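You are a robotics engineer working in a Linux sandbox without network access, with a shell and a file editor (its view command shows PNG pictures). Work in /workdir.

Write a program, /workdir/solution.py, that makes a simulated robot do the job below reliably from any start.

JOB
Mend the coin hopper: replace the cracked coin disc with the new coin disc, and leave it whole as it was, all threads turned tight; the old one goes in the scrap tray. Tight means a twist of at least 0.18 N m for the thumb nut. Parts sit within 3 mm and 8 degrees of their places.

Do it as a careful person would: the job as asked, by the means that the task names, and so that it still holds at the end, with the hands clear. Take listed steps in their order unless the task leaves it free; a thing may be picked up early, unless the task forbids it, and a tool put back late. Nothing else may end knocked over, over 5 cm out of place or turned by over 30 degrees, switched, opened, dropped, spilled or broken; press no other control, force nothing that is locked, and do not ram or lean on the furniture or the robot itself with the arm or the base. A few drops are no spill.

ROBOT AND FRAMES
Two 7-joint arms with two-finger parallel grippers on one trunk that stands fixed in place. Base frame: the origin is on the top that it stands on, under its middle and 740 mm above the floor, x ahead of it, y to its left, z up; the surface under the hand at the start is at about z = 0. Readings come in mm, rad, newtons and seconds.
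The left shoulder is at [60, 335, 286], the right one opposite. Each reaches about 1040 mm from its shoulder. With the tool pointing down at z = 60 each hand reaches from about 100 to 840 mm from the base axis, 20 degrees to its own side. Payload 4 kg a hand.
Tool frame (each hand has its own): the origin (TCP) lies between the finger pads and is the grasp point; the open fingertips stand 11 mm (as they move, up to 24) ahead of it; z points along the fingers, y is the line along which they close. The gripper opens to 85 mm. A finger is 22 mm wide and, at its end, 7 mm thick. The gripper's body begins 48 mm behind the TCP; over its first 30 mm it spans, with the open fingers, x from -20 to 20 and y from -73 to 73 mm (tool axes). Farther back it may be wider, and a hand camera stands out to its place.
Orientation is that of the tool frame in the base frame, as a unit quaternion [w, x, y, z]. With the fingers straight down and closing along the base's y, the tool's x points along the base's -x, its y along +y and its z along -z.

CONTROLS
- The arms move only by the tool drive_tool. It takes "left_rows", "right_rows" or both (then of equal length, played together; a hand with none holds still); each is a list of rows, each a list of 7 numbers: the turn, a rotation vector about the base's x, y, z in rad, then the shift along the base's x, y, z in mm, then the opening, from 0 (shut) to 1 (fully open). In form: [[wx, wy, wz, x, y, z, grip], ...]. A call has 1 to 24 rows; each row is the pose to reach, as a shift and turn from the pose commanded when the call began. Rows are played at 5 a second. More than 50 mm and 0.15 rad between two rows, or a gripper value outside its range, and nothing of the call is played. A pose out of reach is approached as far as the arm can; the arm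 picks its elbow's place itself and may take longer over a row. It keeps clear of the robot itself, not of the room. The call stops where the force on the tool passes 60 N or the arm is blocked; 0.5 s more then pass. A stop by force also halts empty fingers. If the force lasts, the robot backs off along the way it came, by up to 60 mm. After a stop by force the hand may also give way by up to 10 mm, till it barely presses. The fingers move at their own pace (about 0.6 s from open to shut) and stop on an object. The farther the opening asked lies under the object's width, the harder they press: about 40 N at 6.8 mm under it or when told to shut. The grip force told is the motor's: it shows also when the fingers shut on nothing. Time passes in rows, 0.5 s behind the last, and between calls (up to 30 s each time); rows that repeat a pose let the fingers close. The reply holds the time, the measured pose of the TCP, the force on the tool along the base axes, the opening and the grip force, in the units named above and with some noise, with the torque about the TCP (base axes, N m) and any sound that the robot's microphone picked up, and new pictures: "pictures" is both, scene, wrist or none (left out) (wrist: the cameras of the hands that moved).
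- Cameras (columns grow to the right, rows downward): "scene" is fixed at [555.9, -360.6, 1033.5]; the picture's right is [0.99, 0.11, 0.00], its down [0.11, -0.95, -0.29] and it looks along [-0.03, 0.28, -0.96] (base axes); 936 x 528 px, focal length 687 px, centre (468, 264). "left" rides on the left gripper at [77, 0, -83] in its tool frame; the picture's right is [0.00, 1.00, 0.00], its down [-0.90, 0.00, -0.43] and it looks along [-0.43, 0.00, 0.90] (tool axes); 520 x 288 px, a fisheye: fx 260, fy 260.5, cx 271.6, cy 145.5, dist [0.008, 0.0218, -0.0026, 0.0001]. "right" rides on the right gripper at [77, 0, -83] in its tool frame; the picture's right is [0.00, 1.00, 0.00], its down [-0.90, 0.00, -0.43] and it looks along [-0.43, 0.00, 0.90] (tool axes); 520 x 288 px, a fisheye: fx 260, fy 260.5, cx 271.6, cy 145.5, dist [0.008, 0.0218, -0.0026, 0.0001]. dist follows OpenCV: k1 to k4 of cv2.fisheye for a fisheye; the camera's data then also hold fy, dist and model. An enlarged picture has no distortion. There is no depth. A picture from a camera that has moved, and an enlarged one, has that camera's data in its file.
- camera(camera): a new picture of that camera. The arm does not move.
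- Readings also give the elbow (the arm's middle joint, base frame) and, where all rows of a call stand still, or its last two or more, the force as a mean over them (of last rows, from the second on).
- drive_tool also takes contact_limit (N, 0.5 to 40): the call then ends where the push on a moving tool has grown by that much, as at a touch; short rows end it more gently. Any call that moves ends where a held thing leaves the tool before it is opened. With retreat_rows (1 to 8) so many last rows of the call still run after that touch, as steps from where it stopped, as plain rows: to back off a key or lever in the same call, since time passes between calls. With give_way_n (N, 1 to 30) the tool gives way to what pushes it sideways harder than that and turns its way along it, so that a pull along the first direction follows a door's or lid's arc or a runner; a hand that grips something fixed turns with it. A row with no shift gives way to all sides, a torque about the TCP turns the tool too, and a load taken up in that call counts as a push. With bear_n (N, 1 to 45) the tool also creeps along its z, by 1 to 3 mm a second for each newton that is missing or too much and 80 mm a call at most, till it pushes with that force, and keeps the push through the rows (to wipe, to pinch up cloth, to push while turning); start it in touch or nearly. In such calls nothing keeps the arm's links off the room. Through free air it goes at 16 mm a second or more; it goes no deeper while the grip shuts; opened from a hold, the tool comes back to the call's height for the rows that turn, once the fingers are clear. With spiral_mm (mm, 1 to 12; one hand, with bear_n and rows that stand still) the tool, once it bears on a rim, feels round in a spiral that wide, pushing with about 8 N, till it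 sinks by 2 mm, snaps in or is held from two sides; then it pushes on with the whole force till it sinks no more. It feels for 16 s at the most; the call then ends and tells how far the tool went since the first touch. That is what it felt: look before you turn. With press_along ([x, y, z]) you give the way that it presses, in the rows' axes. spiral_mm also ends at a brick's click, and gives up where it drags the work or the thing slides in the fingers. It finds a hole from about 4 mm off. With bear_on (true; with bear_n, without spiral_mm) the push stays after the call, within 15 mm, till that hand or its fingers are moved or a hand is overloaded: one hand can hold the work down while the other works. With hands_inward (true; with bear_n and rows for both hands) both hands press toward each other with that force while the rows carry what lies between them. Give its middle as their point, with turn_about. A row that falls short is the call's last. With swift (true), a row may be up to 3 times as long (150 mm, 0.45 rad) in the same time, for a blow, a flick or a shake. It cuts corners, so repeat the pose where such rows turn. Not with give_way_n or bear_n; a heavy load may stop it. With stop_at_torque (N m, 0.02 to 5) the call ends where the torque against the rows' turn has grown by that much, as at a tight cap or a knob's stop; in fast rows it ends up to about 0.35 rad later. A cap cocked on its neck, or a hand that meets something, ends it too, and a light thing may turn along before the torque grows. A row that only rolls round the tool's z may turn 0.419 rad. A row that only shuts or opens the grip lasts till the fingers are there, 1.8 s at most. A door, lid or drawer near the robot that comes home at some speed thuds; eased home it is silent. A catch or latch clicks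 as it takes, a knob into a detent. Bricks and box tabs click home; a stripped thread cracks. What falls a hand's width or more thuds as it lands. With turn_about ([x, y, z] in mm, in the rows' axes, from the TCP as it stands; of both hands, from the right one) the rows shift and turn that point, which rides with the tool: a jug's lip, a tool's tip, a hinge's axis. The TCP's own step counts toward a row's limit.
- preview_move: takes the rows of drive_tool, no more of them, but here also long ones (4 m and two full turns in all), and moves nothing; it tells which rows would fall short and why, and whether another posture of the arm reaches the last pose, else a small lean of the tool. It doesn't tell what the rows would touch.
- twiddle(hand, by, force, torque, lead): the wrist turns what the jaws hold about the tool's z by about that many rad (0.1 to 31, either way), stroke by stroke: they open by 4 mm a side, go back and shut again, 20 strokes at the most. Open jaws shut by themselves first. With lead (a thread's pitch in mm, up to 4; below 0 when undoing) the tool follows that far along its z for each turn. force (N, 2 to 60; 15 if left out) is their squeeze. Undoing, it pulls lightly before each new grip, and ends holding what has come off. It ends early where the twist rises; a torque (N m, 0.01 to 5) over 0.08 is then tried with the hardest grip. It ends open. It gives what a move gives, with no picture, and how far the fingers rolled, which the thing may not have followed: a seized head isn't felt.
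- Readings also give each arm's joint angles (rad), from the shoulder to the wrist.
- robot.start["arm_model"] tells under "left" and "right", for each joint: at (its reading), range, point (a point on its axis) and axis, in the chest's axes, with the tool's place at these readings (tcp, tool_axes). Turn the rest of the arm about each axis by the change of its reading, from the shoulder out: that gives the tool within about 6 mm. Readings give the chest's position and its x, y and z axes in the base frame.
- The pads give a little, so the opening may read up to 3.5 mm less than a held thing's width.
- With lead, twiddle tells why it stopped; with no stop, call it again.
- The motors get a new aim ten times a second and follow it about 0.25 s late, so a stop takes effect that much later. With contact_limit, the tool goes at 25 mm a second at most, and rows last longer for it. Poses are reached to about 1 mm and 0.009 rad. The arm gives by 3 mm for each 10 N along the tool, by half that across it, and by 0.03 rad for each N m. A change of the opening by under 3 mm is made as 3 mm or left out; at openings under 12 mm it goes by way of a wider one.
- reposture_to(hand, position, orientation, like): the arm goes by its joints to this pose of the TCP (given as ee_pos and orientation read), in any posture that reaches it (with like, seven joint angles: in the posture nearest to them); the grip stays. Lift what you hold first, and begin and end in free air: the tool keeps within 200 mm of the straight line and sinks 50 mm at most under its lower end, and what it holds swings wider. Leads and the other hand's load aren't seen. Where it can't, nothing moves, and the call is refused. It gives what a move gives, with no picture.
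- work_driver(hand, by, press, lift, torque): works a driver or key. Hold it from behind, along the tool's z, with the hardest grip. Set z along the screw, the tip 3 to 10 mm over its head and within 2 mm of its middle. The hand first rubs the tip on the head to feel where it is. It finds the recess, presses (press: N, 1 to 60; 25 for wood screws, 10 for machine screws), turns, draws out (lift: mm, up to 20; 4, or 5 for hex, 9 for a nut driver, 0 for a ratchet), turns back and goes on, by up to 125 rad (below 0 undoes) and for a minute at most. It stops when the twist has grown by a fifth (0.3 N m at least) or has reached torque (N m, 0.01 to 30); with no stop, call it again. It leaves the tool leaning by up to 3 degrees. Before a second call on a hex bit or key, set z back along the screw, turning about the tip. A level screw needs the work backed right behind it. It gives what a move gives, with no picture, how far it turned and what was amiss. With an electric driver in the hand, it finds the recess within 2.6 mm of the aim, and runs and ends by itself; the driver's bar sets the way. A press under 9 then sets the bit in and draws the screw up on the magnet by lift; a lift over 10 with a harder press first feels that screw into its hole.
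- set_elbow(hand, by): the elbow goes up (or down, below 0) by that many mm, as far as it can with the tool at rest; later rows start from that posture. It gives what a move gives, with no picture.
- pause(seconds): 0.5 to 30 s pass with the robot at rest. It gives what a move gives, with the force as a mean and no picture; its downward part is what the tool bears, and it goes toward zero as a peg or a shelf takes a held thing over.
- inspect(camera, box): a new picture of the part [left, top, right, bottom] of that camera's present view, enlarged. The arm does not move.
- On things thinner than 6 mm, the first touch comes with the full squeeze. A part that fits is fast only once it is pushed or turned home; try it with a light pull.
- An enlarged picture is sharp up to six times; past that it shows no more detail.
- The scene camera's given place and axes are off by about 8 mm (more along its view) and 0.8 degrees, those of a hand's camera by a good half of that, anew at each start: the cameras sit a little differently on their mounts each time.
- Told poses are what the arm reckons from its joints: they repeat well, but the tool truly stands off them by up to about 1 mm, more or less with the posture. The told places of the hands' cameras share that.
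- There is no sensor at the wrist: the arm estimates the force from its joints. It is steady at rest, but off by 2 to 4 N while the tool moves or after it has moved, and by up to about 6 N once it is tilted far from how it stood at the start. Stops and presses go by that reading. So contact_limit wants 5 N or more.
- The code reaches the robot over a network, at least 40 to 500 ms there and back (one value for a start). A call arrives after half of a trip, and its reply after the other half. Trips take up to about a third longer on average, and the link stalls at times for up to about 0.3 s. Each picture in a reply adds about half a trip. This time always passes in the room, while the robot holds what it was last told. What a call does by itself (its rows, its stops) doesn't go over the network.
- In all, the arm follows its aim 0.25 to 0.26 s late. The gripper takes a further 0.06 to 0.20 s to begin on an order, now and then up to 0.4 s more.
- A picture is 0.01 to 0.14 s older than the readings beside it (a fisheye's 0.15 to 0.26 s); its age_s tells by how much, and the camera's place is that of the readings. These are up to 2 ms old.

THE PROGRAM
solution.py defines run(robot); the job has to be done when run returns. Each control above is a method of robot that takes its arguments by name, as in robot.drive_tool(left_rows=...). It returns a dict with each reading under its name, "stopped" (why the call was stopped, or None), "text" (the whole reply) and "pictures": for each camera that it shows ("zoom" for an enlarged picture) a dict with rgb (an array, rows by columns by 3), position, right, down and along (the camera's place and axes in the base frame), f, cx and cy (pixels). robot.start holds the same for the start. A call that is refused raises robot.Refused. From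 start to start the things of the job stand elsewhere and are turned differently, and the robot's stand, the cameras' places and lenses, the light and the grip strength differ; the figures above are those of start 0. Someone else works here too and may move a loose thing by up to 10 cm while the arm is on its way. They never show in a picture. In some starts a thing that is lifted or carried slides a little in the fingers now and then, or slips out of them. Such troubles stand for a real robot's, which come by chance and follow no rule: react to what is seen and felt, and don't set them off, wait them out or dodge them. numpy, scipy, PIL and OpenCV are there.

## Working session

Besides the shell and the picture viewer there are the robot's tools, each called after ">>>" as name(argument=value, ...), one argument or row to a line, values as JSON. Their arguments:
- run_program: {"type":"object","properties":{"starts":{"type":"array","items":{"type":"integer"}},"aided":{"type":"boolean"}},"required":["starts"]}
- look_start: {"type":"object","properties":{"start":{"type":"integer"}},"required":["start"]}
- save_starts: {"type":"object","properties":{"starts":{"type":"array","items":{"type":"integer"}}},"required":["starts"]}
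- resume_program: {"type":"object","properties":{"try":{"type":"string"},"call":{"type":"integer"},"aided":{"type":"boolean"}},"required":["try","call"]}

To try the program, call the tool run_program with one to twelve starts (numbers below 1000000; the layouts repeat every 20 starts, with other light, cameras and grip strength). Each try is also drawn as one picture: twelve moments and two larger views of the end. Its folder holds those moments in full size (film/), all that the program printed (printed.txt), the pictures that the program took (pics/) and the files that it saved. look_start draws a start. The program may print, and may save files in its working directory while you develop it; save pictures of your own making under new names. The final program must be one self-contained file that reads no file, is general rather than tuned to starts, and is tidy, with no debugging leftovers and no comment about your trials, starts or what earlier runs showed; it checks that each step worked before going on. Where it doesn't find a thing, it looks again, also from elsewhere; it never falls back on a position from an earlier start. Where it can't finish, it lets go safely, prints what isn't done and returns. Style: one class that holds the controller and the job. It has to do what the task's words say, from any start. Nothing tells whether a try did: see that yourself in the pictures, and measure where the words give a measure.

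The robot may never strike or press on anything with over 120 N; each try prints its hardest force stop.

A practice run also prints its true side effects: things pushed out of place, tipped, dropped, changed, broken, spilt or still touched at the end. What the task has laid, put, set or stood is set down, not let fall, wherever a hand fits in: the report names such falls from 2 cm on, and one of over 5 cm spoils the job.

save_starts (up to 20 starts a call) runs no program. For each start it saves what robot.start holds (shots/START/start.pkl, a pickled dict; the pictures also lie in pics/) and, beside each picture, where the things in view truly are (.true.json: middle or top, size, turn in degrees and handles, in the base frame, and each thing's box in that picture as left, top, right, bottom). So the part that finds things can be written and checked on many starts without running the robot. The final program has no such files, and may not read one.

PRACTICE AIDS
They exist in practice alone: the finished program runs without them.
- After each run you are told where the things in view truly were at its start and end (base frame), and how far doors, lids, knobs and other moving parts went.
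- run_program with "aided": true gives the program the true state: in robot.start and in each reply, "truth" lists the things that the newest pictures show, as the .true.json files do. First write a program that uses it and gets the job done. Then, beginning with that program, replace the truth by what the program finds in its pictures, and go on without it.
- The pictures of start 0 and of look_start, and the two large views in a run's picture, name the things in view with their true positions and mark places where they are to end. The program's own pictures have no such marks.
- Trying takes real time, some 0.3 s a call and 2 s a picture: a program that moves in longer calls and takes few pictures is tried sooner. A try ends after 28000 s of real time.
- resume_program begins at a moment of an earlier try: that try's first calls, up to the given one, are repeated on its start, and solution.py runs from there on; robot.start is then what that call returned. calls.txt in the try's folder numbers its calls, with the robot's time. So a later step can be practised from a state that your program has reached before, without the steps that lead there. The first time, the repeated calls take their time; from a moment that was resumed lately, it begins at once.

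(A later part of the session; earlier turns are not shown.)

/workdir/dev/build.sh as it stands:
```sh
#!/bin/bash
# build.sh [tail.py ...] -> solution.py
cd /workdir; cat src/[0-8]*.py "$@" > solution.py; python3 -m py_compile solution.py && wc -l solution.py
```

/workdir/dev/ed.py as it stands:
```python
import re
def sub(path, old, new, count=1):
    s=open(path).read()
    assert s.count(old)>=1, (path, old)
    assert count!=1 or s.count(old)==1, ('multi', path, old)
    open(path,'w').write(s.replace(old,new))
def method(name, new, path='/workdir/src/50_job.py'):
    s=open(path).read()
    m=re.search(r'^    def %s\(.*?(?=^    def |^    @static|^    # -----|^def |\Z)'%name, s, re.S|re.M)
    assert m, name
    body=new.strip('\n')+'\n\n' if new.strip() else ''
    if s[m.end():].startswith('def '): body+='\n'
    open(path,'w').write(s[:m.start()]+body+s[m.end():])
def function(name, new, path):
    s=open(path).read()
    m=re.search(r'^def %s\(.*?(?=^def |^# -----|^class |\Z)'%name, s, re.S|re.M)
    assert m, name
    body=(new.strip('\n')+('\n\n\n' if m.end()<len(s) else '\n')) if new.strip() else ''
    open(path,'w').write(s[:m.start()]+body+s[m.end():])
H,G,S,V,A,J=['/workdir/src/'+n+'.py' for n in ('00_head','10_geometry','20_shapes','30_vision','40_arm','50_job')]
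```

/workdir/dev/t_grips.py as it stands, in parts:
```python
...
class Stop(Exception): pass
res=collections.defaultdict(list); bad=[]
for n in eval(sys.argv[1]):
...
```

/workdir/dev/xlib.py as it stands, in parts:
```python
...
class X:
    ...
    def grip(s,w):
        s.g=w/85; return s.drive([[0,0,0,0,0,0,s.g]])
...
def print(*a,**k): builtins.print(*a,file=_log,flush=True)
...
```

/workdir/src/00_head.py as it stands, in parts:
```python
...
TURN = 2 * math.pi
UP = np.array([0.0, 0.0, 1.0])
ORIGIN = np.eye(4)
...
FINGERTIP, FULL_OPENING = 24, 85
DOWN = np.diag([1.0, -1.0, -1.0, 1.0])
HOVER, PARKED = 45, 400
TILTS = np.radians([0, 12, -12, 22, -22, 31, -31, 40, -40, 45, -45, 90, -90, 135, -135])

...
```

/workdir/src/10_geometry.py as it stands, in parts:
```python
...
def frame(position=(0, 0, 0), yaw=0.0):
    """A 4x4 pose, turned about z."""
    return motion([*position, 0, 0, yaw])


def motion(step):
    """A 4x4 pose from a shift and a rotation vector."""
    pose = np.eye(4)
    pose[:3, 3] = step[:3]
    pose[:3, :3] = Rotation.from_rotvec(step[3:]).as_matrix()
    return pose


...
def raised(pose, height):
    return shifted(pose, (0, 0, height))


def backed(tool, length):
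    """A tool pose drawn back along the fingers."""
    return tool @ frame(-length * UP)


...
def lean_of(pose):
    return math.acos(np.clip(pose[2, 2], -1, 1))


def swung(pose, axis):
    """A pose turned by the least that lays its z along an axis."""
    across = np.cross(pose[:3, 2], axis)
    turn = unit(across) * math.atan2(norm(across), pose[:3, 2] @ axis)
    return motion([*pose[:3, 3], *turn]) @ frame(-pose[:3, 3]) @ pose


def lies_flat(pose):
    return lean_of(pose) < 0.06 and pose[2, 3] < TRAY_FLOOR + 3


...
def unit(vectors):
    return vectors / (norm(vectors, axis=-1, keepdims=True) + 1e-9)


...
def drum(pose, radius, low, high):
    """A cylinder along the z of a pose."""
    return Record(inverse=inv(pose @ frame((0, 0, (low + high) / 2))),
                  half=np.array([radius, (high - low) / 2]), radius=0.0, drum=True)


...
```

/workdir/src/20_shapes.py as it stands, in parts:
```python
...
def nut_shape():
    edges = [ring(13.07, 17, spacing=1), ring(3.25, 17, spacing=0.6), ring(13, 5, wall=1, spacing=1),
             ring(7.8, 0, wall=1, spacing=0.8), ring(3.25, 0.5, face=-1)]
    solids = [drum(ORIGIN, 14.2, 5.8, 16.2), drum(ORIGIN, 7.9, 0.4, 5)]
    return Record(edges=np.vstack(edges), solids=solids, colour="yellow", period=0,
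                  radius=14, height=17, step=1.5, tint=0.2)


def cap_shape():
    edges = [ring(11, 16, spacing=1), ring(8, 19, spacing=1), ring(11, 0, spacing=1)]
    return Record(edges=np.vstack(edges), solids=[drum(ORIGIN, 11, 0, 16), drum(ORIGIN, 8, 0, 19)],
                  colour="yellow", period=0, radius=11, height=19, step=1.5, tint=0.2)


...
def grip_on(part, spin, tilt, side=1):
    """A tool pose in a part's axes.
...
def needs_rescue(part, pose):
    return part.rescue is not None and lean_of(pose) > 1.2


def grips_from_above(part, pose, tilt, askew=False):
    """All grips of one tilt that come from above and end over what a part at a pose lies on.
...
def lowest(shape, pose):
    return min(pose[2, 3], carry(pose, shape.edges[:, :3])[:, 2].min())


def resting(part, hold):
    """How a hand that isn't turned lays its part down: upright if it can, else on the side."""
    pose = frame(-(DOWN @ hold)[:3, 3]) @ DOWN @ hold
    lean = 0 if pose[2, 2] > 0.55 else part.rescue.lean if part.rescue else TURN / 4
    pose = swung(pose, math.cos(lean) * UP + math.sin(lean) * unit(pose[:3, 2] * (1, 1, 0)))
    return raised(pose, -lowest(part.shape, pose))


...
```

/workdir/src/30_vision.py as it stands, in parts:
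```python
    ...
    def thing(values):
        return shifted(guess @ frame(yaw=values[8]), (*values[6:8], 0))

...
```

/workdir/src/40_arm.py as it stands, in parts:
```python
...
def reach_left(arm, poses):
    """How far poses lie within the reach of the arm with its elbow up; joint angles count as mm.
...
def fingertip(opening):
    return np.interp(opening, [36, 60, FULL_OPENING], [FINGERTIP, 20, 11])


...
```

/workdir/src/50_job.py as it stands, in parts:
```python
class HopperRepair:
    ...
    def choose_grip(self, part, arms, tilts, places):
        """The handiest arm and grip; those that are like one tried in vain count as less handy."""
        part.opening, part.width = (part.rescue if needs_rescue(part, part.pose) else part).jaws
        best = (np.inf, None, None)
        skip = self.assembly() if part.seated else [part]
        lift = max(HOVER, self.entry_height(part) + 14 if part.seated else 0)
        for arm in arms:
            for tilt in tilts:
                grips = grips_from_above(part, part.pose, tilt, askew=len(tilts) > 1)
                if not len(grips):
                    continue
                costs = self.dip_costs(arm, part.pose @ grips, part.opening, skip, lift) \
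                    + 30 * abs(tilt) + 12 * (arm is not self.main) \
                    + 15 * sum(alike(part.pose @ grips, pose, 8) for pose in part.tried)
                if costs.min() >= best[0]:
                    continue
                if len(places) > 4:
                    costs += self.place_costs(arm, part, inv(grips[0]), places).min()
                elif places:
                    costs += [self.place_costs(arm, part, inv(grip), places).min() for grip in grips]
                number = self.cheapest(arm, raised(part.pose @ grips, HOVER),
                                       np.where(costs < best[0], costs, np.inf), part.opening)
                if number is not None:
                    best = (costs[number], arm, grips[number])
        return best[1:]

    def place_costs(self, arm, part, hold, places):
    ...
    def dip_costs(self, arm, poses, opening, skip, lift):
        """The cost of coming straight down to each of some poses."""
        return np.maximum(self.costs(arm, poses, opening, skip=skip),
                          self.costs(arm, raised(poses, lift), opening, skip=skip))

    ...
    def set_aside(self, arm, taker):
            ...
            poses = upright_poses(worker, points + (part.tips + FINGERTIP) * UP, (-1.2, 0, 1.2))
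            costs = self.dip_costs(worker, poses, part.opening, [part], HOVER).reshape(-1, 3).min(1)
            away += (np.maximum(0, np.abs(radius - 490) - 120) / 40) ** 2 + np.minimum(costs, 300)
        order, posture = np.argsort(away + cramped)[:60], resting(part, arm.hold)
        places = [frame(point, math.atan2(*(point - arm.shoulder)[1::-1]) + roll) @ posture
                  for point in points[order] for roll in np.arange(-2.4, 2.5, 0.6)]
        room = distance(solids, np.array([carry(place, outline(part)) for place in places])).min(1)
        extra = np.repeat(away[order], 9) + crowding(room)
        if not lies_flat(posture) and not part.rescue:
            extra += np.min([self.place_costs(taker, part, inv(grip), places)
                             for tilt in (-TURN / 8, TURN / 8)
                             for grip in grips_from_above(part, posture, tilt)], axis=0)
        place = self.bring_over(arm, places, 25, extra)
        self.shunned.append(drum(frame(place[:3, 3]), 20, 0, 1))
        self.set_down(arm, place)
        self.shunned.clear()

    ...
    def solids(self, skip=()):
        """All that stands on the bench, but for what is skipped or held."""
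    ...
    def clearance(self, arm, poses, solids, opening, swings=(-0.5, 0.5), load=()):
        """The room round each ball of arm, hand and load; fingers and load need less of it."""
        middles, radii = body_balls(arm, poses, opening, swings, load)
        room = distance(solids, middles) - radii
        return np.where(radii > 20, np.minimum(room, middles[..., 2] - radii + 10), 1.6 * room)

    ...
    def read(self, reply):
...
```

```bash
cd /workdir && cat src/20_shapes.py src/40_arm.py
```

```text
# ---------------------------------------------------------------- shapes
# An edge is a row: a point, its tangent, the way that its wall faces (x and y), and whether its
# level face looks up or down (z). It shows where one of the two does; if it has neither, always.
# A part's origin is the middle of its underside.

def ring(radius, height, centre=(0, 0), wall=0, face=0, spacing=1.5):
    angles = np.linspace(0, TURN, max(24, int(TURN * radius / spacing)), endpoint=False)
    out = np.column_stack([np.cos(angles), np.sin(angles), 0 * angles])
    return np.hstack([out * radius + [*centre, height], np.cross(UP, out),
                      out * wall + UP * (face or -abs(wall))])


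def line(start, end, wall=0, face=0, spacing=1.5):
    along = np.subtract(end, start)
    count = max(3, int(norm(along) / spacing))
    points = start + along * (np.arange(count)[:, None] + 1) / (count + 1)
    rest = np.r_[unit(along), np.cross(unit(along), UP) * wall + UP * (face or -abs(wall))]
    return np.hstack([points, np.tile(rest, (count, 1))])


def square(half, height, part=1.0, **style):
    side = line((half, -half * part, height), (half, half * part, height), **style)
    return repeated(side, 4)


def repeated(edges, times):
    """Edges copied round the z axis."""
    turns = [frame(yaw=TURN * k / times)[:3, :3] for k in range(times)]
    return np.vstack([(edges.reshape(-1, 3) @ turn.T).reshape(-1, 9) for turn in turns])


def moved(edges, shift):
    return edges + np.r_[shift, np.zeros(6)]


def mirrored(edges):
    return np.vstack([edges, edges * np.tile([1, -1, 1], 3)])


def nut_shape():
    edges = [ring(13.07, 17, spacing=1), ring(3.25, 17, spacing=0.6), ring(13, 5, wall=1, spacing=1),
             ring(7.8, 0, wall=1, spacing=0.8), ring(3.25, 0.5, face=-1)]
    solids = [drum(ORIGIN, 14.2, 5.8, 16.2), drum(ORIGIN, 7.9, 0.4, 5)]
    return Record(edges=np.vstack(edges), solids=solids, colour="yellow", period=0,
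                  radius=14, height=17, step=1.5, tint=0.2)


def cap_shape():
    edges = [ring(11, 16, spacing=1), ring(8, 19, spacing=1), ring(11, 0, spacing=1)]
    return Record(edges=np.vstack(edges), solids=[drum(ORIGIN, 11, 0, 16), drum(ORIGIN, 8, 0, 19)],
                  colour="yellow", period=0, radius=11, height=19, step=1.5, tint=0.2)


def stirrer_shape():
    flank = [line((13, 2.45, 11.7), (30, 2.45, 11.7), spacing=0.9),
             line((30, 2.45, 0.1), (13, 2.45, 0.1), wall=1, spacing=0.9),
             line((30.8, 2.45, 0), (30.8, 2.45, 11.7), spacing=2)]
    blade = np.vstack([mirrored(np.vstack(flank)), line((31, -2, 11.5), (31, 2, 11.5), spacing=0.5)])
    edges = [ring(12, 14, spacing=1), ring(12, 0, wall=1, spacing=1), repeated(blade, 2),
             square(5.58, 14, face=1, spacing=0.9), square(5.58, 0, face=-1, spacing=0.9)]
    solids = [drum(ORIGIN, 12, 0, 14), block(ORIGIN, (-31, -2.4, 0), (31, 2.4, 11.7))]
    return Record(edges=np.vstack(edges), solids=solids, colour="red", period=TURN / 2,
                  radius=31, height=14, step=1.5, tint=0.15, postures=(0, TURN / 4, -TURN / 4))


def disc_shape(colour):
    edges = [ring(12, 19, face=1)]
    for face, plate, hub in ((1, 5, 19), (-1, 0, 0)):
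        edges += [square(5.58, hub, face=face, spacing=0.9)]
        for wall in (0, 1):
            edges += [ring(41.5, plate, wall=wall, face=face, spacing=4),
                      repeated(ring(11.9, plate, (19, 19), wall=-wall, face=face, spacing=3), 4)]
    return Record(edges=np.vstack(edges), solids=[drum(ORIGIN, 12, 0, 19)], colour=colour,
                  period=TURN / 4, radius=42, height=19, step=2.5, tint=0.25, postures=(0, TURN / 2))


def bowl_shape():
    ear = [mirrored(line((32, 48.95, 3.5), (99, 12.75, 3.5), spacing=2)),
           line((102, -8, 3.5), (102, 8, 3.5)), line((-28, 50.3, 3.5), (28, 50.3, 3.5), spacing=3),
           ring(4.3, 3.5, (88, 0), spacing=1)]
    edges = [ring(50.42, 54, spacing=3), ring(46.85, 54, spacing=3), repeated(np.vstack(ear), 2)]
    wall = [block(frame(yaw=yaw), (44, -12.5, 6), (48.5, 12.5, 53))
            for yaw in np.arange(12) * TURN / 12]
    return Record(edges=np.vstack(edges), solids=wall, colour="blue", period=TURN / 2,
                  radius=103, height=54, step=3, tint=0.3, postures=(0,))


def hopper_shape():
    """The whole hopper, as it looks with bowl and nuts on."""
    bowl, nut = bowl_shape(), nut_shape()
    nuts = repeated(moved(nut.edges[nut.edges[:, 2] == nut.height][::2], (STUD, 0, SEAT["nut"])), 2)
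    edges = [moved(bowl.edges, (0, 0, SEAT["bowl"])), nuts,
             moved(cap_shape().edges[::2], (0, 0, SEAT["cap"]))]
    solids = [placed(solid, frame((0, 0, SEAT["bowl"]))) for solid in bowl.solids] \
        + [drum(frame((x, 0, SEAT["nut"])), 13, 0, 17) for x in (-STUD, STUD)]
    return Record(edges=np.vstack(edges), solids=solids, colour="blue", period=TURN / 2,
                  radius=110, height=108, step=3, tint=0.3)


def tray_shape():
    """The tray is of one colour, so the outer edge of its rim shows only on the far sides."""
    corner = ring(10, 35.5, (51.8, 51.8), spacing=1)
    edges = [square(61.8, 35.5, 0.84, wall=-1, spacing=3), square(59.2, 35.5, 0.85, spacing=6),
             square(61, 0, 0.84, wall=1, spacing=5), repeated(corner[1:len(corner) // 4], 4)]
    return Record(edges=np.vstack(edges), solids=[], colour="red", period=TURN / 4,
                  radius=88, height=35, step=3, tint=0.25)


def leaflet_shape():
    """The outline and ruling of the leaflet's page, which leans back from its front foot."""
    strokes = [((x, 0), (x, 304)) for x in (-210, 210)] \
        + [((x, 8), (x, 277)) for x in (-101, 0, 101)] \
        + [((-210, y), (210, y)) for y in (0, 304)] + [((-202, 143.5), (202, 143.5))] \
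        + [((113, y), (188, y)) for y in (50.5, 89.7)] \
        + [((x, 50), (x, 90)) for x in (113.3, 188.3)] \
        + [((-101, 218), (0, 189)), ((0, 210), (101, 181.5)), ((101, 200.5), (202, 172))]
    edges = np.vstack([line((*a, 0), (*b, 0), spacing=9) for a, b in strokes])
    edges = carry(motion([0, 0, 0, PAGE_LEAN, 0, 0]), edges.reshape(-1, 3)).reshape(-1, 9)
    return Record(edges=edges, solids=[], colour=None, period=TURN, radius=260, height=265, step=5)


def make_things():
    """The things of the job.

    bulk is the room that one takes. The rest tells how it is gripped: the height of the
    fingertips over its underside, the jaws' opening round it and on it, and how far off its middle.
    A disc or the stirrer that has fallen over is rescued with other grips, by the rim or by the
    faces, and let go at a lean from which it tips onto its underside.
    """
    def thing(name, kind, shape, bulk, tips=0, opening=0, width=0, aside=0, rescue=None):
        return Record(name=name, kind=kind, shape=shape, bulk=bulk, tips=tips, jaws=(opening, width),
                      opening=opening, width=width, aside=aside, rescue=rescue, pose=None,
                      seat=None, seated=False, fitted=False, lost=False, seen_by=None, sureness=0,
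                      tried=[])

    def nut(name):
        return thing(name, "nut", nut_shape(), [drum(ORIGIN, 14, 0, 17)], 3.8, 35, 27)

    def disc(name, colour):
        bulk = [drum(ORIGIN, 42, 0, 5), drum(ORIGIN, 12, 0, 19)]
        by_rim = frame(2.5 * UP) @ DOWN @ motion([0, 0, 0, 0, -2.27, 0]) @ frame(-5 * UP)
        return thing(name, "disc", disc_shape(colour), bulk, 7, 36, 24,
                     rescue=Record(grips=[by_rim], jaws=(FULL_OPENING, 82), lean=1.31))

    stirrer = stirrer_shape()
    by_faces = [motion([0, 0, 7, roll, 0, 0]) @ frame(-26 * UP) for roll in stirrer.postures[1:]]
    page = motion([0, 0, 0, PAGE_LEAN, 0, 0])
    return Record(
        hopper=thing("hopper", "hopper", hopper_shape(),
                     [block(ORIGIN, BODY * (-1, -1, 0), BODY), drum(ORIGIN, 7, 0, PIN_TOP),
                      block(ORIGIN, (-128, -13, 0), (128, 13, 10)),
                      block(ORIGIN, (-22, -70, 0), (22, 70, 40))]
                     + [drum(frame((x, 0, 0)), 3, 0, STUD_TOP) for x in (-STUD, STUD)]),
        leaflet=thing("leaflet", "leaflet", leaflet_shape(),
                      [block(page, (-212, 0, -4), (212, 307, 2)),
                       block(ORIGIN, (-212, 0, 0), (212, 195, 3))]),
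        tray=thing("scrap tray", "tray", tray_shape(),
                   [block(frame(yaw=yaw), (59, -63, 0), (63, 63, 35))
                    for yaw in np.arange(4) * TURN / 4]),
        new=disc("new coin disc", "white"), old=disc("cracked coin disc", "tan"),
        stirrer=thing("stirrer", "stirrer", stirrer, stirrer.solids, 3, 36, 24,
                      rescue=Record(grips=by_faces, jaws=(25, 14), lean=0.89)),
        cap=thing("spindle cap", "cap", cap_shape(), [drum(ORIGIN, 11, 0, 19)], 3, 35, 22),
        bowl=thing("bowl", "bowl", bowl_shape(),
                   [drum(ORIGIN, 51, 0, 54), block(ORIGIN, (-102, -16, 0), (102, 16, 4)),
                    block(ORIGIN, (-72, -40, 0), (72, 40, 4))], 37, 22, 5, 48.6),
        first_nut=nut("first thumb nut"), second_nut=nut("second thumb nut"))


def bulk_of(thing):
    """The room that a thing takes on the bench, if its place is known."""
    return [] if thing.pose is None or thing.lost else [placed(solid, thing.pose) for solid in thing.bulk]


def grip_on(part, spin, tilt, side=1):
    """A tool pose in a part's axes.

    Tilted, the pads' lower corners take the grip. From an eighth of a turn on, the fingertips
    also stay off the table while the part lies on its side.
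    """
    sine, cosine = math.sin(tilt), math.cos(tilt)
    tips, past = part.tips + 11 * abs(sine), 9.5 * sine
    if cosine < 0.72:
        tips = part.shape.height / 2 + 3 * cosine
        past = math.copysign(min(8, part.width / 2 - 1.5 - 11 * abs(cosine)), sine)
    return frame((0, 0, tips), spin) @ DOWN @ frame((past, side * part.aside, 0)) \
        @ motion([0, 0, 0, 0, tilt, 0]) @ frame((0, 0, -FINGERTIP))


def needs_rescue(part, pose):
    return part.rescue is not None and lean_of(pose) > 1.2


def grips_from_above(part, pose, tilt, askew=False):
    """All grips of one tilt that come from above and end over what a part at a pose lies on.

    The grips for a rescue count as the most tilted.
    """
    spins = math.atan2(pose[2, 1], pose[2, 0] + 1e-3) + np.arange(24) * TURN / 24
    if needs_rescue(part, pose):
        grips = [frame(yaw=spin) @ grip for spin in spins for grip in part.rescue.grips
                 if tilt == TILTS[-1]]
    else:
        if part.shape.period == TURN / 2:
            spins = np.add.outer((0, TURN / 2), (0, -0.5, 0.5) if askew else 0).ravel()
        grips = [grip_on(part, spin, tilt, side) for spin in spins
                 for side in ((1, -1) if part.aside else (1,))
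                 if abs(tilt) < 0.75 or not part.shape.period]
    grips = np.reshape(grips, (-1, 4, 4))
    rises = (pose @ grips)[:, 2]
    tips = rises[:, 2:] @ (fingertip(part.opening), 1) - np.abs(rises[:, :2]) @ (11, part.opening / 2 + 7)
    return grips[(rises[:, 2] < -0.62) & (tips > lowest(part.shape, pose))]


def lowest(shape, pose):
    return min(pose[2, 3], carry(pose, shape.edges[:, :3])[:, 2].min())


def resting(part, hold):
    """How a hand that isn't turned lays its part down: upright if it can, else on the side."""
    pose = frame(-(DOWN @ hold)[:3, 3]) @ DOWN @ hold
    lean = 0 if pose[2, 2] > 0.55 else part.rescue.lean if part.rescue else TURN / 4
    pose = swung(pose, math.cos(lean) * UP + math.sin(lean) * unit(pose[:3, 2] * (1, 1, 0)))
    return raised(pose, -lowest(part.shape, pose))


def outline(part):
    """Points round a part, in its own axes."""
    if part.kind == "bowl":
        ears = [(x, y, 0) for x in (-102, 102) for y in (-11, 11)] \
            + [(x, y, 0) for x in (-66, 66) for y in (-31, 0, 31)]
        return np.vstack([ring(51, 0, spacing=20)[::2, :3], ring(51, 54, spacing=20)[::2, :3], ears])
    if part.kind == "stirrer":
        return np.vstack([ring(12, 0)[::6, :3], [(x, 0, 2) for x in (-31, -20, 20, 31)]])
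    points = ring(part.shape.radius, 0, spacing=20)[::2, :3]
    return np.vstack([points, points[::2] / 2, [(0, 0, 0)]])


def crowding(room):
    """The cost of laying a part down with so little room round it."""
    return np.where(room > 18, (np.maximum(0, 60 - room) / 12) ** 2, np.inf)


# ---------------------------------------------------------------- the arm's build
# A hand's coordinates are the bearing and distance of the TCP from the shoulder, its height, the
# roll of the tool (zero with the hand camera outward) and the tool's lean about its x and y.

def poses_at(arm, coordinates):
    bearing, radius, height, roll = coordinates[:, :4].T
    poses = np.tile(ORIGIN, (len(coordinates), 1, 1))
    poses[:, :3, :3] = (Rotation.from_rotvec(np.outer(bearing + roll, UP))
                        * Rotation.from_rotvec(np.c_[coordinates[:, 4:], 0 * roll])).as_matrix()
    poses[:, :3, 3] = np.c_[arm.shoulder[0] + radius * np.cos(bearing),
                            arm.shoulder[1] + radius * np.sin(bearing), height]
    return poses @ DOWN


def coordinates_of(arm, poses):
    out = poses[:, :3, 3] - arm.shoulder
    bearing = np.arctan2(out[:, 1], out[:, 0])
    axes = poses @ DOWN
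    yaw = np.arctan2(axes[:, 1, 0] - axes[:, 0, 1], axes[:, 0, 0] + axes[:, 1, 1])
    lean = (Rotation.from_rotvec(np.outer(-yaw, UP))
            * Rotation.from_matrix(axes[:, :3, :3])).as_rotvec()
    return np.c_[bearing, np.hypot(out[:, 0], out[:, 1]), poses[:, 2, 3], wrap(yaw - bearing),
                 lean[:, :2]]


def upright_poses(arm, points, rolls):
    """Poses with the fingers straight down: every point at every roll."""
    coordinates = coordinates_of(arm, np.array([frame(point) @ DOWN for point in points]))
    coordinates = np.repeat(coordinates, len(rolls), axis=0)
    coordinates[:, 3] = np.tile(rolls, len(points))
    return poses_at(arm, coordinates)


def elbow_circle(arm, poses):
    """The wrist, and the circle on which the elbow may lie: its middle, upward and side radius."""
    wrist = poses[:, :3, 3] - HAND * poses[:, :3, 2]
    span = np.clip(norm(wrist - arm.shoulder, axis=1, keepdims=True), 150, UPPER_ARM + FOREARM - 1)
    axis = unit(wrist - arm.shoulder)
    along = (UPPER_ARM ** 2 - FOREARM ** 2 + span ** 2) / (2 * span)
    upward = unit(UP - axis * axis[:, 2:]) * np.sqrt(UPPER_ARM ** 2 - along ** 2)
    return wrist, arm.shoulder + axis * along, upward, np.cross(axis, upward)


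def elbow_swing(arm):
    """By what angle the elbow has swung from the top of its circle, and the circle's radius."""
    _, middle, upward, sideways = elbow_circle(arm, arm.pose[None])
    out = arm.elbow - middle[0]
    return math.atan2(out @ sideways[0], out @ upward[0]), norm(upward)


def reach_left(arm, poses):
    """How far poses lie within the reach of the arm with its elbow up; joint angles count as mm.

    The elbow has to stay ahead of the shoulder: going round that winds its joints up.
    """
    wrist, middle, upward, _ = elbow_circle(arm, poses)
    span, upper_arm = norm(wrist - arm.shoulder, axis=1), middle + upward - arm.shoulder
    forearm, tool = unit(wrist - middle - upward), poses[:, :3, 2]
    hinge = unit(np.cross(forearm, tool))
    bend = np.arccos(np.clip((forearm * tool).sum(1), -1, 1))
    twist = (hinge * unit(np.cross(upper_arm, forearm))).sum(1)
    roll = np.arccos(np.clip(-(hinge * poses[:, :3, 1]).sum(1), -1, 1))
    heading = unit((wrist - arm.shoulder)[:, :2])
    bearing = np.abs(np.arctan2(heading[:, 1], heading[:, 0]))
    ahead = (upper_arm[:, :2] * heading).sum(1)
    return np.min([span - 252, 730 - span, ahead - 20, 200 * (2.0 - bend), 200 * (bend - 0.2),
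                   200 * (twist - 0.3), np.maximum(100 * (2.95 - roll), -1), 200 * (2.4 - bearing)],
                  axis=0)


def hand_balls(opening):
    """Balls that fill the hand, as rows of a middle in the tool's axes and a radius."""
    half, tip = opening / 2, fingertip(opening)
    sides = [(0, half + 3, tip - 9, 9), (0, half + 7, tip - 27, 12), (0, half + 17, tip - 47, 18),
             (0, 50, -58, 25), (55, 24, -152, 28)]
    middle = [(86, 0, -96, 23), (60, 0, -118, 18), (-38, 0, -110, 26), (0, 0, -85, 42)] \
        + [(0, 0, z, 47) for z in (-130, -190, -250, -310)]
    return np.vstack([np.repeat(sides, 2, axis=0) * np.tile([[1, 1, 1, 1], [1, -1, 1, 1]], (5, 1)),
                      middle])


def fingertip(opening):
    return np.interp(opening, [36, 60, FULL_OPENING], [FINGERTIP, 20, 11])


def body_balls(arm, poses, opening, swings, load=()):
    """Balls that fill the hand, what it carries and the arm, with the elbow swung sideways."""
    local = np.vstack([hand_balls(opening), *[np.r_[point, 0] for point in load]])
    middles = [local[:, :3] @ poses[:, :3, :3].transpose(0, 2, 1) + poses[:, None, :3, 3]]
    wrist, middle, upward, sideways = elbow_circle(arm, poses)
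    for swing in swings:
        elbow = middle + upward * math.cos(swing) + sideways * math.sin(swing)
        middles += [(elbow + (end - elbow) * share)[:, None]
                    for end, shares in ((wrist, (0, 0.25, 0.5, 0.75)), (arm.shoulder, (0.2, 0.4)))
                    for share in shares]
    return np.concatenate(middles, axis=1), np.r_[local[:, 3], [48] * 6 * len(swings)]


def finger_blocks(tool, width):
    """The fingers, as they cover things from the hand camera."""
    half, tip = width / 2, fingertip(width)
    return [block(side, low, high) for side in (tool, tool @ frame(yaw=TURN / 2))
            for low, high in (((-11.5, half, tip - 38), (11.5, half + 8, tip + 0.5)),
                              ((-14, half + 3, -60), (14, half + 30, tip - 9)))]


def trunk_solids():
    """The camera mast between the arms, and the columns that the arms stand on."""
    return [drum(ORIGIN, 50, 0, 55), block(ORIGIN, (-115, -28, 50), (73, 28, 112)),
            rod((-20, 0, 110), (-200, 0, 930), 20), rod((-170, -90, 930), (-170, 90, 930), 70)] \
        + [rod((x, y, 0), (x, y, z), 50) for x, y, z in SHOULDER.values()]


def between(start, end, shares):
    """Poses on the straight way from one pose to another."""
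    shift, turn = (end - start)[:3, 3], turn_between(start, end)
    turned = [motion([0, 0, 0, *turn * share]) @ start for share in shares]
    for pose, share in zip(turned, shares):
        pose[:3, 3] = start[:3, 3] + shift * share
    return turned


def leg_poses(arm, start, end):
    """Poses at a row's spacing on the way between two sets of hand coordinates."""
    change = np.abs(end - start)
    length = math.hypot(change[0] * max(start[1], end[1]), *change[1:3])
    turn = abs((end - start)[[0, 3]].sum()) + norm(change[4:])
    count = math.ceil(max(length / 42, turn / 0.13, change[3] / 0.2))
    return poses_at(arm, np.linspace(start, end, max(count, 1) + 1)[1:])


def lifted(place, height):
    """Hand coordinates lifted to a height, and drawn in or out to stay within reach there."""
    if height < place[2] + 3:
        return place
    wrist = height + HAND - SHOULDER["left"][2]
    nearest = 35 + math.sqrt(max(FOREARM ** 2 - (UPPER_ARM - wrist) ** 2, 0))
    farthest = math.sqrt(722 ** 2 - wrist ** 2) + HAND * math.sin(norm(place[4:]))
    return np.r_[place[0], np.clip(place[1], nearest, farthest), height, place[3:]]


def ways(start, end):
    """Ways between two sets of hand coordinates, as their corners: straight, then ever higher."""
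    yield [start, end]
    low, high = sorted((start[2], end[2]))
    levels = np.array([110, 140, 165, 200, 250, 320, 380])
    for height in (high, *levels[levels > high], *levels[(levels > low) & (levels < high)][::-1]):
        first, last = lifted(start, height), lifted(end, height)
        yield [start, first, last, end]
        for detour in (-70, 70, -150, 150):
            yield [start, first, (first + last) / 2 + (0, detour, 0, 0, 0, 0), last, end]
        for across, outward, _ in grid(25, 25) if height in (165, 250) else ():
            clear = start + (across / start[1], outward, 0, -across / start[1], 0, 0)
            yield [start, clear, lifted(clear, height), last, end]
```

```bash
cd /workdir && sed -e 's/^        if arm is None: bad.append.*/        if arm is None and k\/\/6==1: why(J,part,n,p)/' dev/t_grips.py > /tmp/t_g2.py && python - <<'E'
s=open('/tmp/t_g2.py').read()
s=s.replace("res=collections","""def why(J,part,n,p):
    out=[]
    for arm in J.arms.values():
        for tilt in TILTS[9:]:
            g=grips_from_above(part,part.pose,tilt,True)
            if not len(g): out.append('-'); continue
            P=part.pose@g
            re=np.minimum(reach_left(arm,P),reach_left(arm,raised(P,45)))
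            room=J.clearance(arm,P,J.solids([part]),part.opening)
            i=np.argmax(np.where(re>0,room.min(1),-999))
            out.append(f"{len(g)}:r{re.max():.0f}c{room[i].min():.0f}b{room[i].argmin()}")
        out.append('|')
    print(n%20,part.kind,p[:2].round(),*out)
res=collections""",1)
open('/tmp/t_g2.py','w').write(s)
E
timeout 500 python /tmp/t_g2.py "range(60,65)"
```

```text
0 nut [340. -27.] 1:r-144c-34b17 1:r-144c-34b17 1:r48c-1b4 1:r79c-1b5 1:r18c-9b6 1:r46c-9b7 | 1:r76c-34b17 1:r14c-34b17 1:r61c-1b4 1:r53c-1b5 1:r-132c-9b6 1:r-132c-9b7 |
0 nut [613.  58.] 1:r-113c-31b29 1:r-113c-31b29 1:r103c-23b4 1:r23c-23b5 1:r-187c-48b4 1:r-187c-48b5 | 1:r-150c-10b10 1:r-150c-3b0 1:r44c-23b4 1:r44c-23b5 1:r-58c-48b4 1:r-58c-48b5 |
0 nut [343. -20.] 1:r-244c-27b8 1:r-244c-19b17 1:r6c-1b4 1:r78c-1b5 1:r-1c-24b4 1:r14c-33b10 | 1:r113c-27b8 1:r26c-19b17 1:r64c-1b4 1:r64c-1b5 1:r9c-24b4 1:r11c-33b10 |
0 nut [534. -98.] 1:r-128c-38b5 1:r-128c-38b4 1:r80c-32b5 1:r33c-32b4 1:r-135c-48b5 1:r-135c-48b4 | 1:r-31c-38b5 1:r-31c-38b4 1:r112c-32b5 1:r49c-32b4 1:r-123c-48b5 1:r-123c-48b4 |
1 nut [364. -96.] 1:r-257c-48b4 1:r-257c-48b5 1:r-1c-28b2 1:r111c-28b3 1:r-61c-10b13 1:r-61c-44b10 | 1:r96c-48b4 1:r21c-48b5 1:r48c-28b2 1:r48c-28b3 1:r14c-10b13 1:r62c-44b10 |
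1 cap [370.  57.] 1:r-180c-43b5 1:r-180c-43b4 1:r38c-35b5 1:r60c-35b4 1:r9c-47b5 1:r62c-47b4 | 1:r-0c-43b5 1:r-0c-43b4 1:r87c-35b5 1:r97c-35b4 1:r38c-47b5 1:r72c-47b4 |
2 nut [542. -22.] 1:r-32c-48b17 1:r-32c-48b17 1:r66c-29b5 1:r122c-29b4 1:r-49c-25b5 1:r-49c-25b4 | 1:r10c-48b17 1:r10c-48b17 1:r134c-29b5 1:r88c-29b4 1:r19c-25b5 1:r19c-25b4 |
2 nut [363.  69.] 1:r48c-48b4 1:r-1c-48b5 1:r55c-22b4 1:r-1c-22b5 1:r-259c-32b14 1:r-259c-32b14 | 1:r84c-48b4 1:r45c-48b5 1:r101c-22b4 1:r101c-22b5 1:r45c-32b14 1:r86c-32b14 |
2 nut [523. -59.] 1:r-17c-48b5 1:r-17c-48b4 1:r70c-35b3 1:r115c-35b2 1:r-50c-24b1 1:r-50c-24b0 | 1:r33c-48b5 1:r33c-48b4 1:r116c-35b3 1:r81c-35b2 1:r-7c-24b1 1:r-7c-24b0 |
2 cap [430. -99.] 1:r-61c-25b5 1:r-61c-25b4 1:r131c-35b5 1:r28c-35b4 1:r-186c-47b5 1:r-186c-47b4 | 1:r90c-25b5 1:r25c-25b4 1:r70c-35b5 1:r70c-35b4 1:r-41c-47b5 1:r-41c-47b4 |
3 nut [814.  71.] 1:r-151c20b10 1:r-151c25b7 1:r-75c40b6 1:r-75c40b7 1:r-56c52b7 1:r-56c20b10 | 1:r-14c20b10 1:r-14c25b7 1:r-132c40b6 1:r-132c40b7 1:r-284c52b7 1:r-284c20b10 |
3 nut [686.  93.] 1:r46c-48b5 1:r46c-48b4 1:r51c-27b5 1:r51c-27b4 1:r-81c-7b1 1:r-81c-7b0 | 1:r-233c-48b5 1:r-233c-48b4 1:r-35c-27b5 1:r-35c-27b4 1:r-266c-7b1 1:r-266c-7b0 |
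3 nut [753. -11.] 1:r-138c-23b4 1:r-138c-23b5 1:r-51c-11b4 1:r-51c-11b5 1:r-21c-10b6 1:r-21c-10b7 | 1:r49c-23b4 1:r49c-23b5 1:r-42c-11b4 1:r-42c-11b5 1:r-199c-10b6 1:r-199c-10b7 |
4 nut [216.  65.] 1:r114c-44b10 1:r-1c-9b13 1:r15c-15b5 1:r15c-15b4 1:r-191c-27b12 1:r-191c-26b14 | 1:r64c-44b10 1:r24c-9b13 1:r67c-15b5 1:r67c-15b4 1:r29c-59b18 1:r97c-59b18 |
4 cap [682.  17.] 1:r-207c-30b23 1:r-207c-30b23 1:r25c-9b1 1:r-1c-9b0 1:r-260c-3b1 1:r-260c-3b0 | 1:r-143c-22b3 1:r-143c-22b2 1:r9c-9b1 1:r9c-9b0 1:r38c-3b1 1:r38c-3b0 |
{0: (30, 30), 1: (15, 30), 2: (25, 30)}
```

```bash
cd /workdir && cp -r src src_bak_045pre && cat > /tmp/e.py <<'E'
exec(open('/workdir/dev/ed.py').read())
sub(H,"TILTS = np.radians([0, 12, -12, 22, -22, 31, -31, 40, -40, 45, -45, 90, -90, 135, -135])",
"""RESCUE = TURN / 2
TILTS = (0, *np.radians(np.outer([12, 22, 31, 40, 45, 90, 135, 160], [1, -1])).flat, RESCUE)""")
sub(S,'''    A disc or the stirrer that has fallen over is rescued with other grips, by the rim or by the
    faces, and let go at a lean from which it tips onto its underside.
''','''    A part that has fallen over may be rescued with other grips, by the rim or by the faces. A disc
    or the stirrer is then let go at a lean from which it tips onto its underside.
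''')
sub(S,'''    def nut(name):
        return thing(name, "nut", nut_shape(), [drum(ORIGIN, 14, 0, 17)], 3.8, 35, 27)
''','''    def by_faces(height, back, lean):
        grips = [backed(motion([0, 0, height / 2, roll, 0, 0]), back) for roll in (TURN / 4, -TURN / 4)]
        return Record(grips=grips, jaws=(height + 11, height), lean=lean)

    def nut(name):
        return thing(name, "nut", nut_shape(), [drum(ORIGIN, 14, 0, 17)], 3.8, 35, 27,
                     rescue=by_faces(17, 18, TURN / 4))
''')
sub(S,'''    by_faces = [motion([0, 0, 7, roll, 0, 0]) @ frame(-26 * UP) for roll in stirrer.postures[1:]]
''','')
sub(S,'''                      rescue=Record(grips=by_faces, jaws=(25, 14), lean=0.89)),
        cap=thing("spindle cap", "cap", cap_shape(), [drum(ORIGIN, 11, 0, 19)], 3, 35, 22),
''','''                      rescue=by_faces(14, 26, 0.89)),
        cap=thing("spindle cap", "cap", cap_shape(), [drum(ORIGIN, 11, 0, 19)], 3, 35, 22,
                  rescue=by_faces(19, 19, TURN / 4)),
''')
function('grip_on','''def grip_on(part, spin, tilt, side=1):
    """A tool pose in a part's axes.

    Tilted, the pads' lower corners take the grip. From one to three eighths of a turn, the
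    fingertips also stay off the table while the part lies on its side.
    """
    sine, cosine, middle = math.sin(tilt), math.cos(tilt), part.shape.height / 2
    tips, past = np.sign(cosine) * (part.tips + 11 * abs(sine) - middle), 9.5 * sine
    if abs(cosine) < 0.72:
        tips, past = 3 * cosine, np.sign(sine) * min(8, part.jaws[1] / 2 - 1.5 - 11 * abs(cosine))
    return frame((0, 0, middle + tips), spin) @ DOWN @ frame((past, side * part.aside, 0)) \\
        @ motion([0, 0, 0, 0, tilt, 0]) @ frame((0, 0, -FINGERTIP))
''',S)
function('needs_rescue','''def jaws_for(part, tilt):
    return (part.rescue if part.rescue and tilt == RESCUE else part).jaws
''',S)
function('grips_from_above','''def grips_from_above(part, pose, tilt, askew=False):
    """All grips of one tilt that come from above and end over what a part at a pose lies on.

    The grips for a rescue count as the most tilted.
    """
    spins = math.atan2(pose[2, 1], pose[2, 0] + 1e-3) + np.arange(24) * TURN / 24
    if tilt == RESCUE:
        rescues = part.rescue.grips if part.rescue and lean_of(pose) > 1.2 else ()
        grips = [frame(yaw=spin) @ grip for spin in spins for grip in rescues]
    else:
        if part.shape.period == TURN / 2:
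            spins = np.add.outer((0, TURN / 2), (0, -0.5, 0.5) if askew else 0).ravel()
        grips = [grip_on(part, spin, tilt, side) for spin in spins
                 for side in ((1, -1) if part.aside else (1,))
                 if abs(tilt) < 0.75 or not part.shape.period]
    grips, opening = np.reshape(grips, (-1, 4, 4)), jaws_for(part, tilt)[0]
    rises = (pose @ grips)[:, 2]
    tips = rises[:, 2:] @ (fingertip(opening), 1) - np.abs(rises[:, :2]) @ (11, opening / 2 + 7)
    return grips[(rises[:, 2] < -0.62) & (tips > lowest(part.shape, pose))]
''',S)
function('resting','''def resting(part, hold):
    """How a hand that isn't turned lays its part down: as near upright as its grip allows."""
    pose = frame(-(DOWN @ hold)[:3, 3]) @ DOWN @ hold
    lean = 0 if pose[2, 2] > 0.55 or not part.rescue else part.rescue.lean
    if pose[2, 2] < -0.87:
        lean = TURN / 2
    pose = swung(pose, math.cos(lean) * UP + math.sin(lean) * unit(pose[:3, 2] * (1, 1, 0)))
    return raised(pose, -lowest(part.shape, pose))
''',S)
sub(J,'''        part.opening, part.width = (part.rescue if needs_rescue(part, part.pose) else part).jaws
        best = (np.inf, None, None)
''','''        best = (np.inf, None, None, part.jaws)
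''')
sub(J,'''                    continue
                costs = self.dip_costs(arm, part.pose @ grips''','''                    continue
                jaws = part.opening, part.width = jaws_for(part, tilt)
                costs = self.dip_costs(arm, part.pose @ grips''')
sub(J,'''                    best = (costs[number], arm, grips[number])
        return best[1:]
''','''                    best = (costs[number], arm, grips[number], jaws)
        part.opening, part.width = best[3]
        return best[1:3]
''')
sub(J,"        if not lies_flat(posture) and not part.rescue:\n","        if abs(posture[2, 2]) < 0.1:\n")
E
python /tmp/e.py && grep -n "needs_rescue\|TILTS" src/*.py dev/*.py | cut -c1-150; bash dev/build.sh; (timeout 550 python dev/t_grips.py "range(60,70)" & timeout 550 python dev/t_grips.py "range(70,80)"; wait)
```

```text
src/00_head.py:38:TILTS = (0, *np.radians(np.outer([12, 22, 31, 40, 45, 90, 135, 160], [1, -1])).flat, RESCUE)
src/50_job.py:124:            if not stray.seated and not lies_flat(stray.pose) and self.take(stray, [arm], TILTS):
src/50_job.py:131:        elif not self.take(part, [self.main]) and not self.take(part, [self.main], TILTS):
src/50_job.py:140:            arm = self.take(old, arms, TILTS, self.tray_places())
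src/50_job.py:200:            arm = self.take(each, self.arms.values(), TILTS)
dev/t_grips.py:24:        part.pose=P; arm,g=J.choose_grip(part,J.arms.values(),TILTS,()); res[k//6].append(arm is not None)
1864 solution.py
{0: (59, 60), 1: (49, 60), 2: (56, 60)} 0n1[34,-78]hopp1 0n2[69,84]leaf3 1n1[-36,-76]hopp2 1c1[-30,77]hopp0 2n1[-37,89]leaf1 2c1[30,-79]hopp1 2n2[103,80]leaf0 3n1[-86,-73]hopp1 4c1[282,37]tray0 4n2[59,81]leaf1 5n1[35,-78]hopp1 6n1[-167,72]leaf1 6n2[-122,-48]hopp0 7n0[2,-85]hopp1 7n1[-60,-89]hopp17 7c1[142,27]hopp8
{0: (60, 60), 1: (52, 60), 2: (55, 60)} 11n1[-378,-54]bowl13 11c1[121,24]hopp1 13n1[-15,-88]hopp4 13n2[37,-73]hopp1 13n2[127,27]hopp1 14n1[-137,24]hopp0 14n1[70,173]leaf0 14n2[122,-29]hopp0 15n1[281,-69]tray27 16n1[30,120]leaf0 16n2[45,-72]hopp0 18n1[144,34]tray0 18n2[124,53]tray1
```

```bash
cd /workdir && cat dev/tail.py dev/drops.py dev/show.sh dev/mockall.sh; ls dev runs | tr '\n' ' ' | cut -c1-1500
```

```text
# ======================= DEBUG TAIL =======================
import builtins, time, traceback, sys, os
np.set_printoptions(precision=1, suppress=True, linewidth=220)
_log = open('log.txt', 'w')
def L(*a): builtins.print(*a, file=_log, flush=True)
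def print(*a):
    L('>>>', *a)
    if not str(a[0]).startswith('Done'): builtins.print(*a)
NAMES = {'new coin disc': 'coin disc', 'bowl': 'hopper bowl', 'hopper': 'hopper bowl', 'first thumb nut': 'thumb nut', 'second thumb nut': 'thumb nut', 'leaflet': 'coin hopper leaflet'}
class Proxy:
    def __init__(s, robot):
        s.r = robot; s.start = robot.start; s.Refused = robot.Refused; s.n = 0; s.truth = robot.start.get('truth') or []; s.t = 0; s.pics = 0
    def __getattr__(s, name):
        def call(**k):
            r = getattr(s.r, name)(**k); s.n += 1
            if r.get('truth'): s.truth = r['truth']
            s.t = r.get('t', s.t)
            st = '/'.join([f.name for f in traceback.extract_stack()[:-1] if f.name not in ('run', 'attempt', 'drive', 'play', 'wrapped', '<module>', '<genexpr>', '<listcomp>')][-3:])
            if name in ('camera', 'inspect'):
                s.pics += 1; L(s.n, name, k, st, 'pic', s.pics); return r
            h = 'left' if 'left_rows' in k or k.get('hand') == 'left' or (name == 'pause' and s.job.main.name == 'left') else 'right'
            rows = k.get(h + '_rows'); A = s.job.arms[h]
            ex = [l for l in r['text'].split('\n') if not l.startswith(('left', 'right', 'chest', 't:', 'stopped', 'truth'))]
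            w, x, y, z = r[h + '_orientation']; P = motion([*r[h + '_ee_pos'], *Rotation.from_quat([x, y, z, w]).as_rotvec()])
            B = Record(shoulder=A.shoulder, pose=P, elbow=np.array(r[h + '_elbow'])); c = coordinates_of(B, P[None])[0]
            err = (P[:3, 3] - A.aim[:3, 3] - rows[-1][3:6]) if rows else ''
            L(s.n, f'{s.t:.0f}s', h[0], st, len(rows) if rows else name, {a: b for a, b in k.items() if 'rows' not in a and a != 'hand'} or '', P[:3, 3], f'r{c[3]:.2f} l{norm(c[4:]):.2f} sw{elbow_swing(B)[0]:.2f} j{r[h + "_joint angles"][0]:.1f},{r[h + "_joint angles"][1]:.1f},{r[h + "_joint angles"][2]:.1f}', 'e', err,
              'F', r[h + '_wrist_force'], 'Tz', r[h + '_torque'][2], 'w', r[h + '_grip_width'], 'g', r[h + '_grasp_force'], 'STOP ' + r['stopped'][:260] if r['stopped'] else '', *[e[:200] for e in ex if not e.startswith('stops so')])
            if 'heard' in r['text']: L('   HEARD', repr(r.get('heard')))
            return r
        return call
def _truth(job, thing, pose):
    c = [t for t in job.robot.truth if t['name'] == NAMES.get(thing.name, thing.name) and 'centre' in t]
    if not c: return ''
    mid = carry(pose, (0, 0, thing.shape.height / 2 if thing.kind != 'hopper' else 81))
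    t = min(c, key=lambda t: norm(mid - t['centre']))
    return f"err {mid - t['centre']} yaw {math.degrees(wrap(yaw_of(pose) - math.radians(t['yaw']), thing.shape.period or 1e-9)):.1f} tilt {t['tilt']}"
_fit = fit; _best = [0, 0]
def fit(*a, **k):
    r = _fit(*a, **k)
    if r.share > _best[0]: _best[:] = r.share, r.shown
    return r
def _wrap(name):
    f = getattr(HopperRepair, name)
    def wrapped(self, *a, **k):
        _best[:] = 0, 0; t = time.process_time()
        try: r = f(self, *a, **k)
        finally:
            if name == 'check_hold' and a[0].held:
                A = a[0]; L('   HOLD', A.held.name, f'share {_best[0]:.2f}/{_best[1]:.2f}', A.hold[:3, 3], f'lean {math.degrees(lean_of(A.pose @ A.hold)):.1f}', _truth(self, A.held, A.pose @ A.hold))
        if name == 'sight':
            L('   SIGHT', a[0].name, f'share {_best[0]:.2f}/{_best[1]:.2f} cpu {time.process_time() - t:.1f}', *((r[1].pose[:3, 3], f'{math.degrees(yaw_of(r[1].pose)):.1f} lean {math.degrees(lean_of(r[1].pose)):.1f}', _truth(self, a[0], r[1].pose)) if r[1] else ('NONE',)))
        if name == 'spot_leaflet': L('   LEAFLET', r, _best, r and self.things.leaflet.pose[:2, 3], [t['centre'] for t in self.robot.truth if 'leaflet' in t['name']])
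        if name == 'bears_twist': L('   TWIST', r)
        if name == 'calibrate': C = self.cameras[a[0].name].correction; L('   CAL', C[:3, 3], np.degrees(turn_between(ORIGIN, C)), a[1].pose[:3, 3], _truth(self, a[1], a[1].pose))
        return r
    setattr(HopperRepair, name, wrapped)
for _n in ('sight', 'check_hold', 'spot_leaflet', 'bears_twist', 'calibrate'): _wrap(_n)
def run(robot):
    p = Proxy(robot); p.job = HopperRepair(p)
    try: p.job.run()
    except Exception: L(traceback.format_exc()); raise
    builtins.print(f't {p.t:.0f} calls {p.n} pics {p.pics} cpu {time.process_time():.0f} main {p.job.main.name}')

# ======================= DROP INJECTION (experiments only) =======================
_play = HopperRepair.play
_D = Record(rng=None, part=None, left=None, count={})
DROP_P = 0.35
def play(self, arm, poses, **options):
    D = _D
    if D.rng is None: D.rng = np.random.default_rng(int(abs(self.robot.start['left_ee_pos'][0] * 10)))
    part = arm.held
    if part is not D.part:
        D.part, D.left = part, None
        if part is not None and D.count.get((part.name, part.seated), 0) < 1 and D.rng.random() < DROP_P:
            D.left = int(D.rng.integers(2, 13))
    free = part is not None and not part.seated and not options and gap(poses[-1], arm.aim) > 8
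    if free and D.left is not None:
        if D.left >= len(poses): D.left -= len(poses)
        else:
            k = D.left; D.left = None; key = (part.name, False); D.count[key] = D.count.get(key, 0) + 0.5
            rows = [[*turn_between(arm.aim, p), *(p - arm.aim)[:3, 3], (0 if i < k - 1 else part.width + 8) / 85] for i, p in enumerate(poses[:k + 2])]
            self.read(self.robot.drive_tool(**{f"{arm.name}_rows": np.array(rows).tolist()})); arm.aim = poses[:k + 2][-1]
            self.robot.pause(seconds=2)
            for cam in ('scene', arm.name):
                self.robot.camera(camera=cam)
                L('   DROP', part.name, cam, 'from', carry(inv(self.things.hopper.pose), (arm.pose @ arm.hold)[:3, 3]).round(), 'to',
                  [(carry(inv(self.things.hopper.pose), t['centre']).round(), t['tilt']) for t in self.robot.truth if t['name'] == NAMES.get(part.name, part.name) and 'centre' in t])
            return _play(self, arm, [arm.aim])
    return _play(self, arm, poses, **options)
HopperRepair.play = play
#!/bin/bash
# show.sh run [grep-v]: compact log
grep -v "raise_elbow" /workdir/runs/$1/log.txt | sed -E 's/ Tz \S+//; s/\{.camera.*\} //; s/  +/ /g; s/stopped in row ([0-9]+) \((left|right) hand\)//; s/; the commanded pose is now the measured one//; s/\[ /[/g' | cut -c1-${W:-200}
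cd /workdir; B=${B:-0}
(timeout 570 python3 dev/mock.py $(seq $B $((B+9))) "$@" > /tmp/a.txt &  timeout 570 python3 dev/mock.py $(seq $((B+10)) $((B+19))) "$@" > /tmp/b.txt; wait); cat /tmp/a.txt /tmp/b.txt | grep -v "is mended" | uniq | cut -c1-240
dev: build.sh dims.py dl.py drops.py drops2.py ed.py hop_poses.pkl mock.py mockall.sh mont.py ov.py shares.py show.sh t1.py t10.py t11.py t12.py t13.py t14.py t15.py t16.py t2.py t3.py t4.py t5.py t6.py t7.py t8.py t9.py t_grips.py t_hsv.py t_normal.py t_tray.py t_tumble.py t_yel.py tail.py tile.py tw.py x.sh xlib.py  runs: 002_start6 003_start0 004_start0 005_start0 006_start0 007_start0 008_start0 008_start14 009_start0 010_start0 011_start0 012_start20 012_start21 012_start22 012_start24 012_start25 012_start28 012_start30 012_start31 012_start32 012_start34 012_start36 012_start37 013_start0 014_start0 014_start1 015_start0 016_start40 016_start43 016_start45 016_start46 016_start47 016_start49 016_start50 016_start53 016_start55 016_start56 016_start58 016_start59 017_start40 018_start40 019_start40 021_start55 022_start55 023_start55 024_start55 025_start55 026_start55 027_start60 027_start61 027_start62 027_start63 027_start64 027_start65 027_start66 027_start67 027_start68 027_start69 027_start73 027_start75 028_start61 030_start0 030_start40 030_start43 030_start45 030_start53 030_start56 030_start59 030_start75 031_start0 031_start3 031_start55 031_start56 031_start67 031_start75 032_start55 033_start100 033_start101 033_start102 033_start103 033_start104 033_start105 033_start106 033_start107 033_start108 033_start109 033_start113 033_start115 035_start102 035_start107 035_start113 035_start115 035_start119 035_start127 035_start129 035_start133 035_start146 035_st
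```

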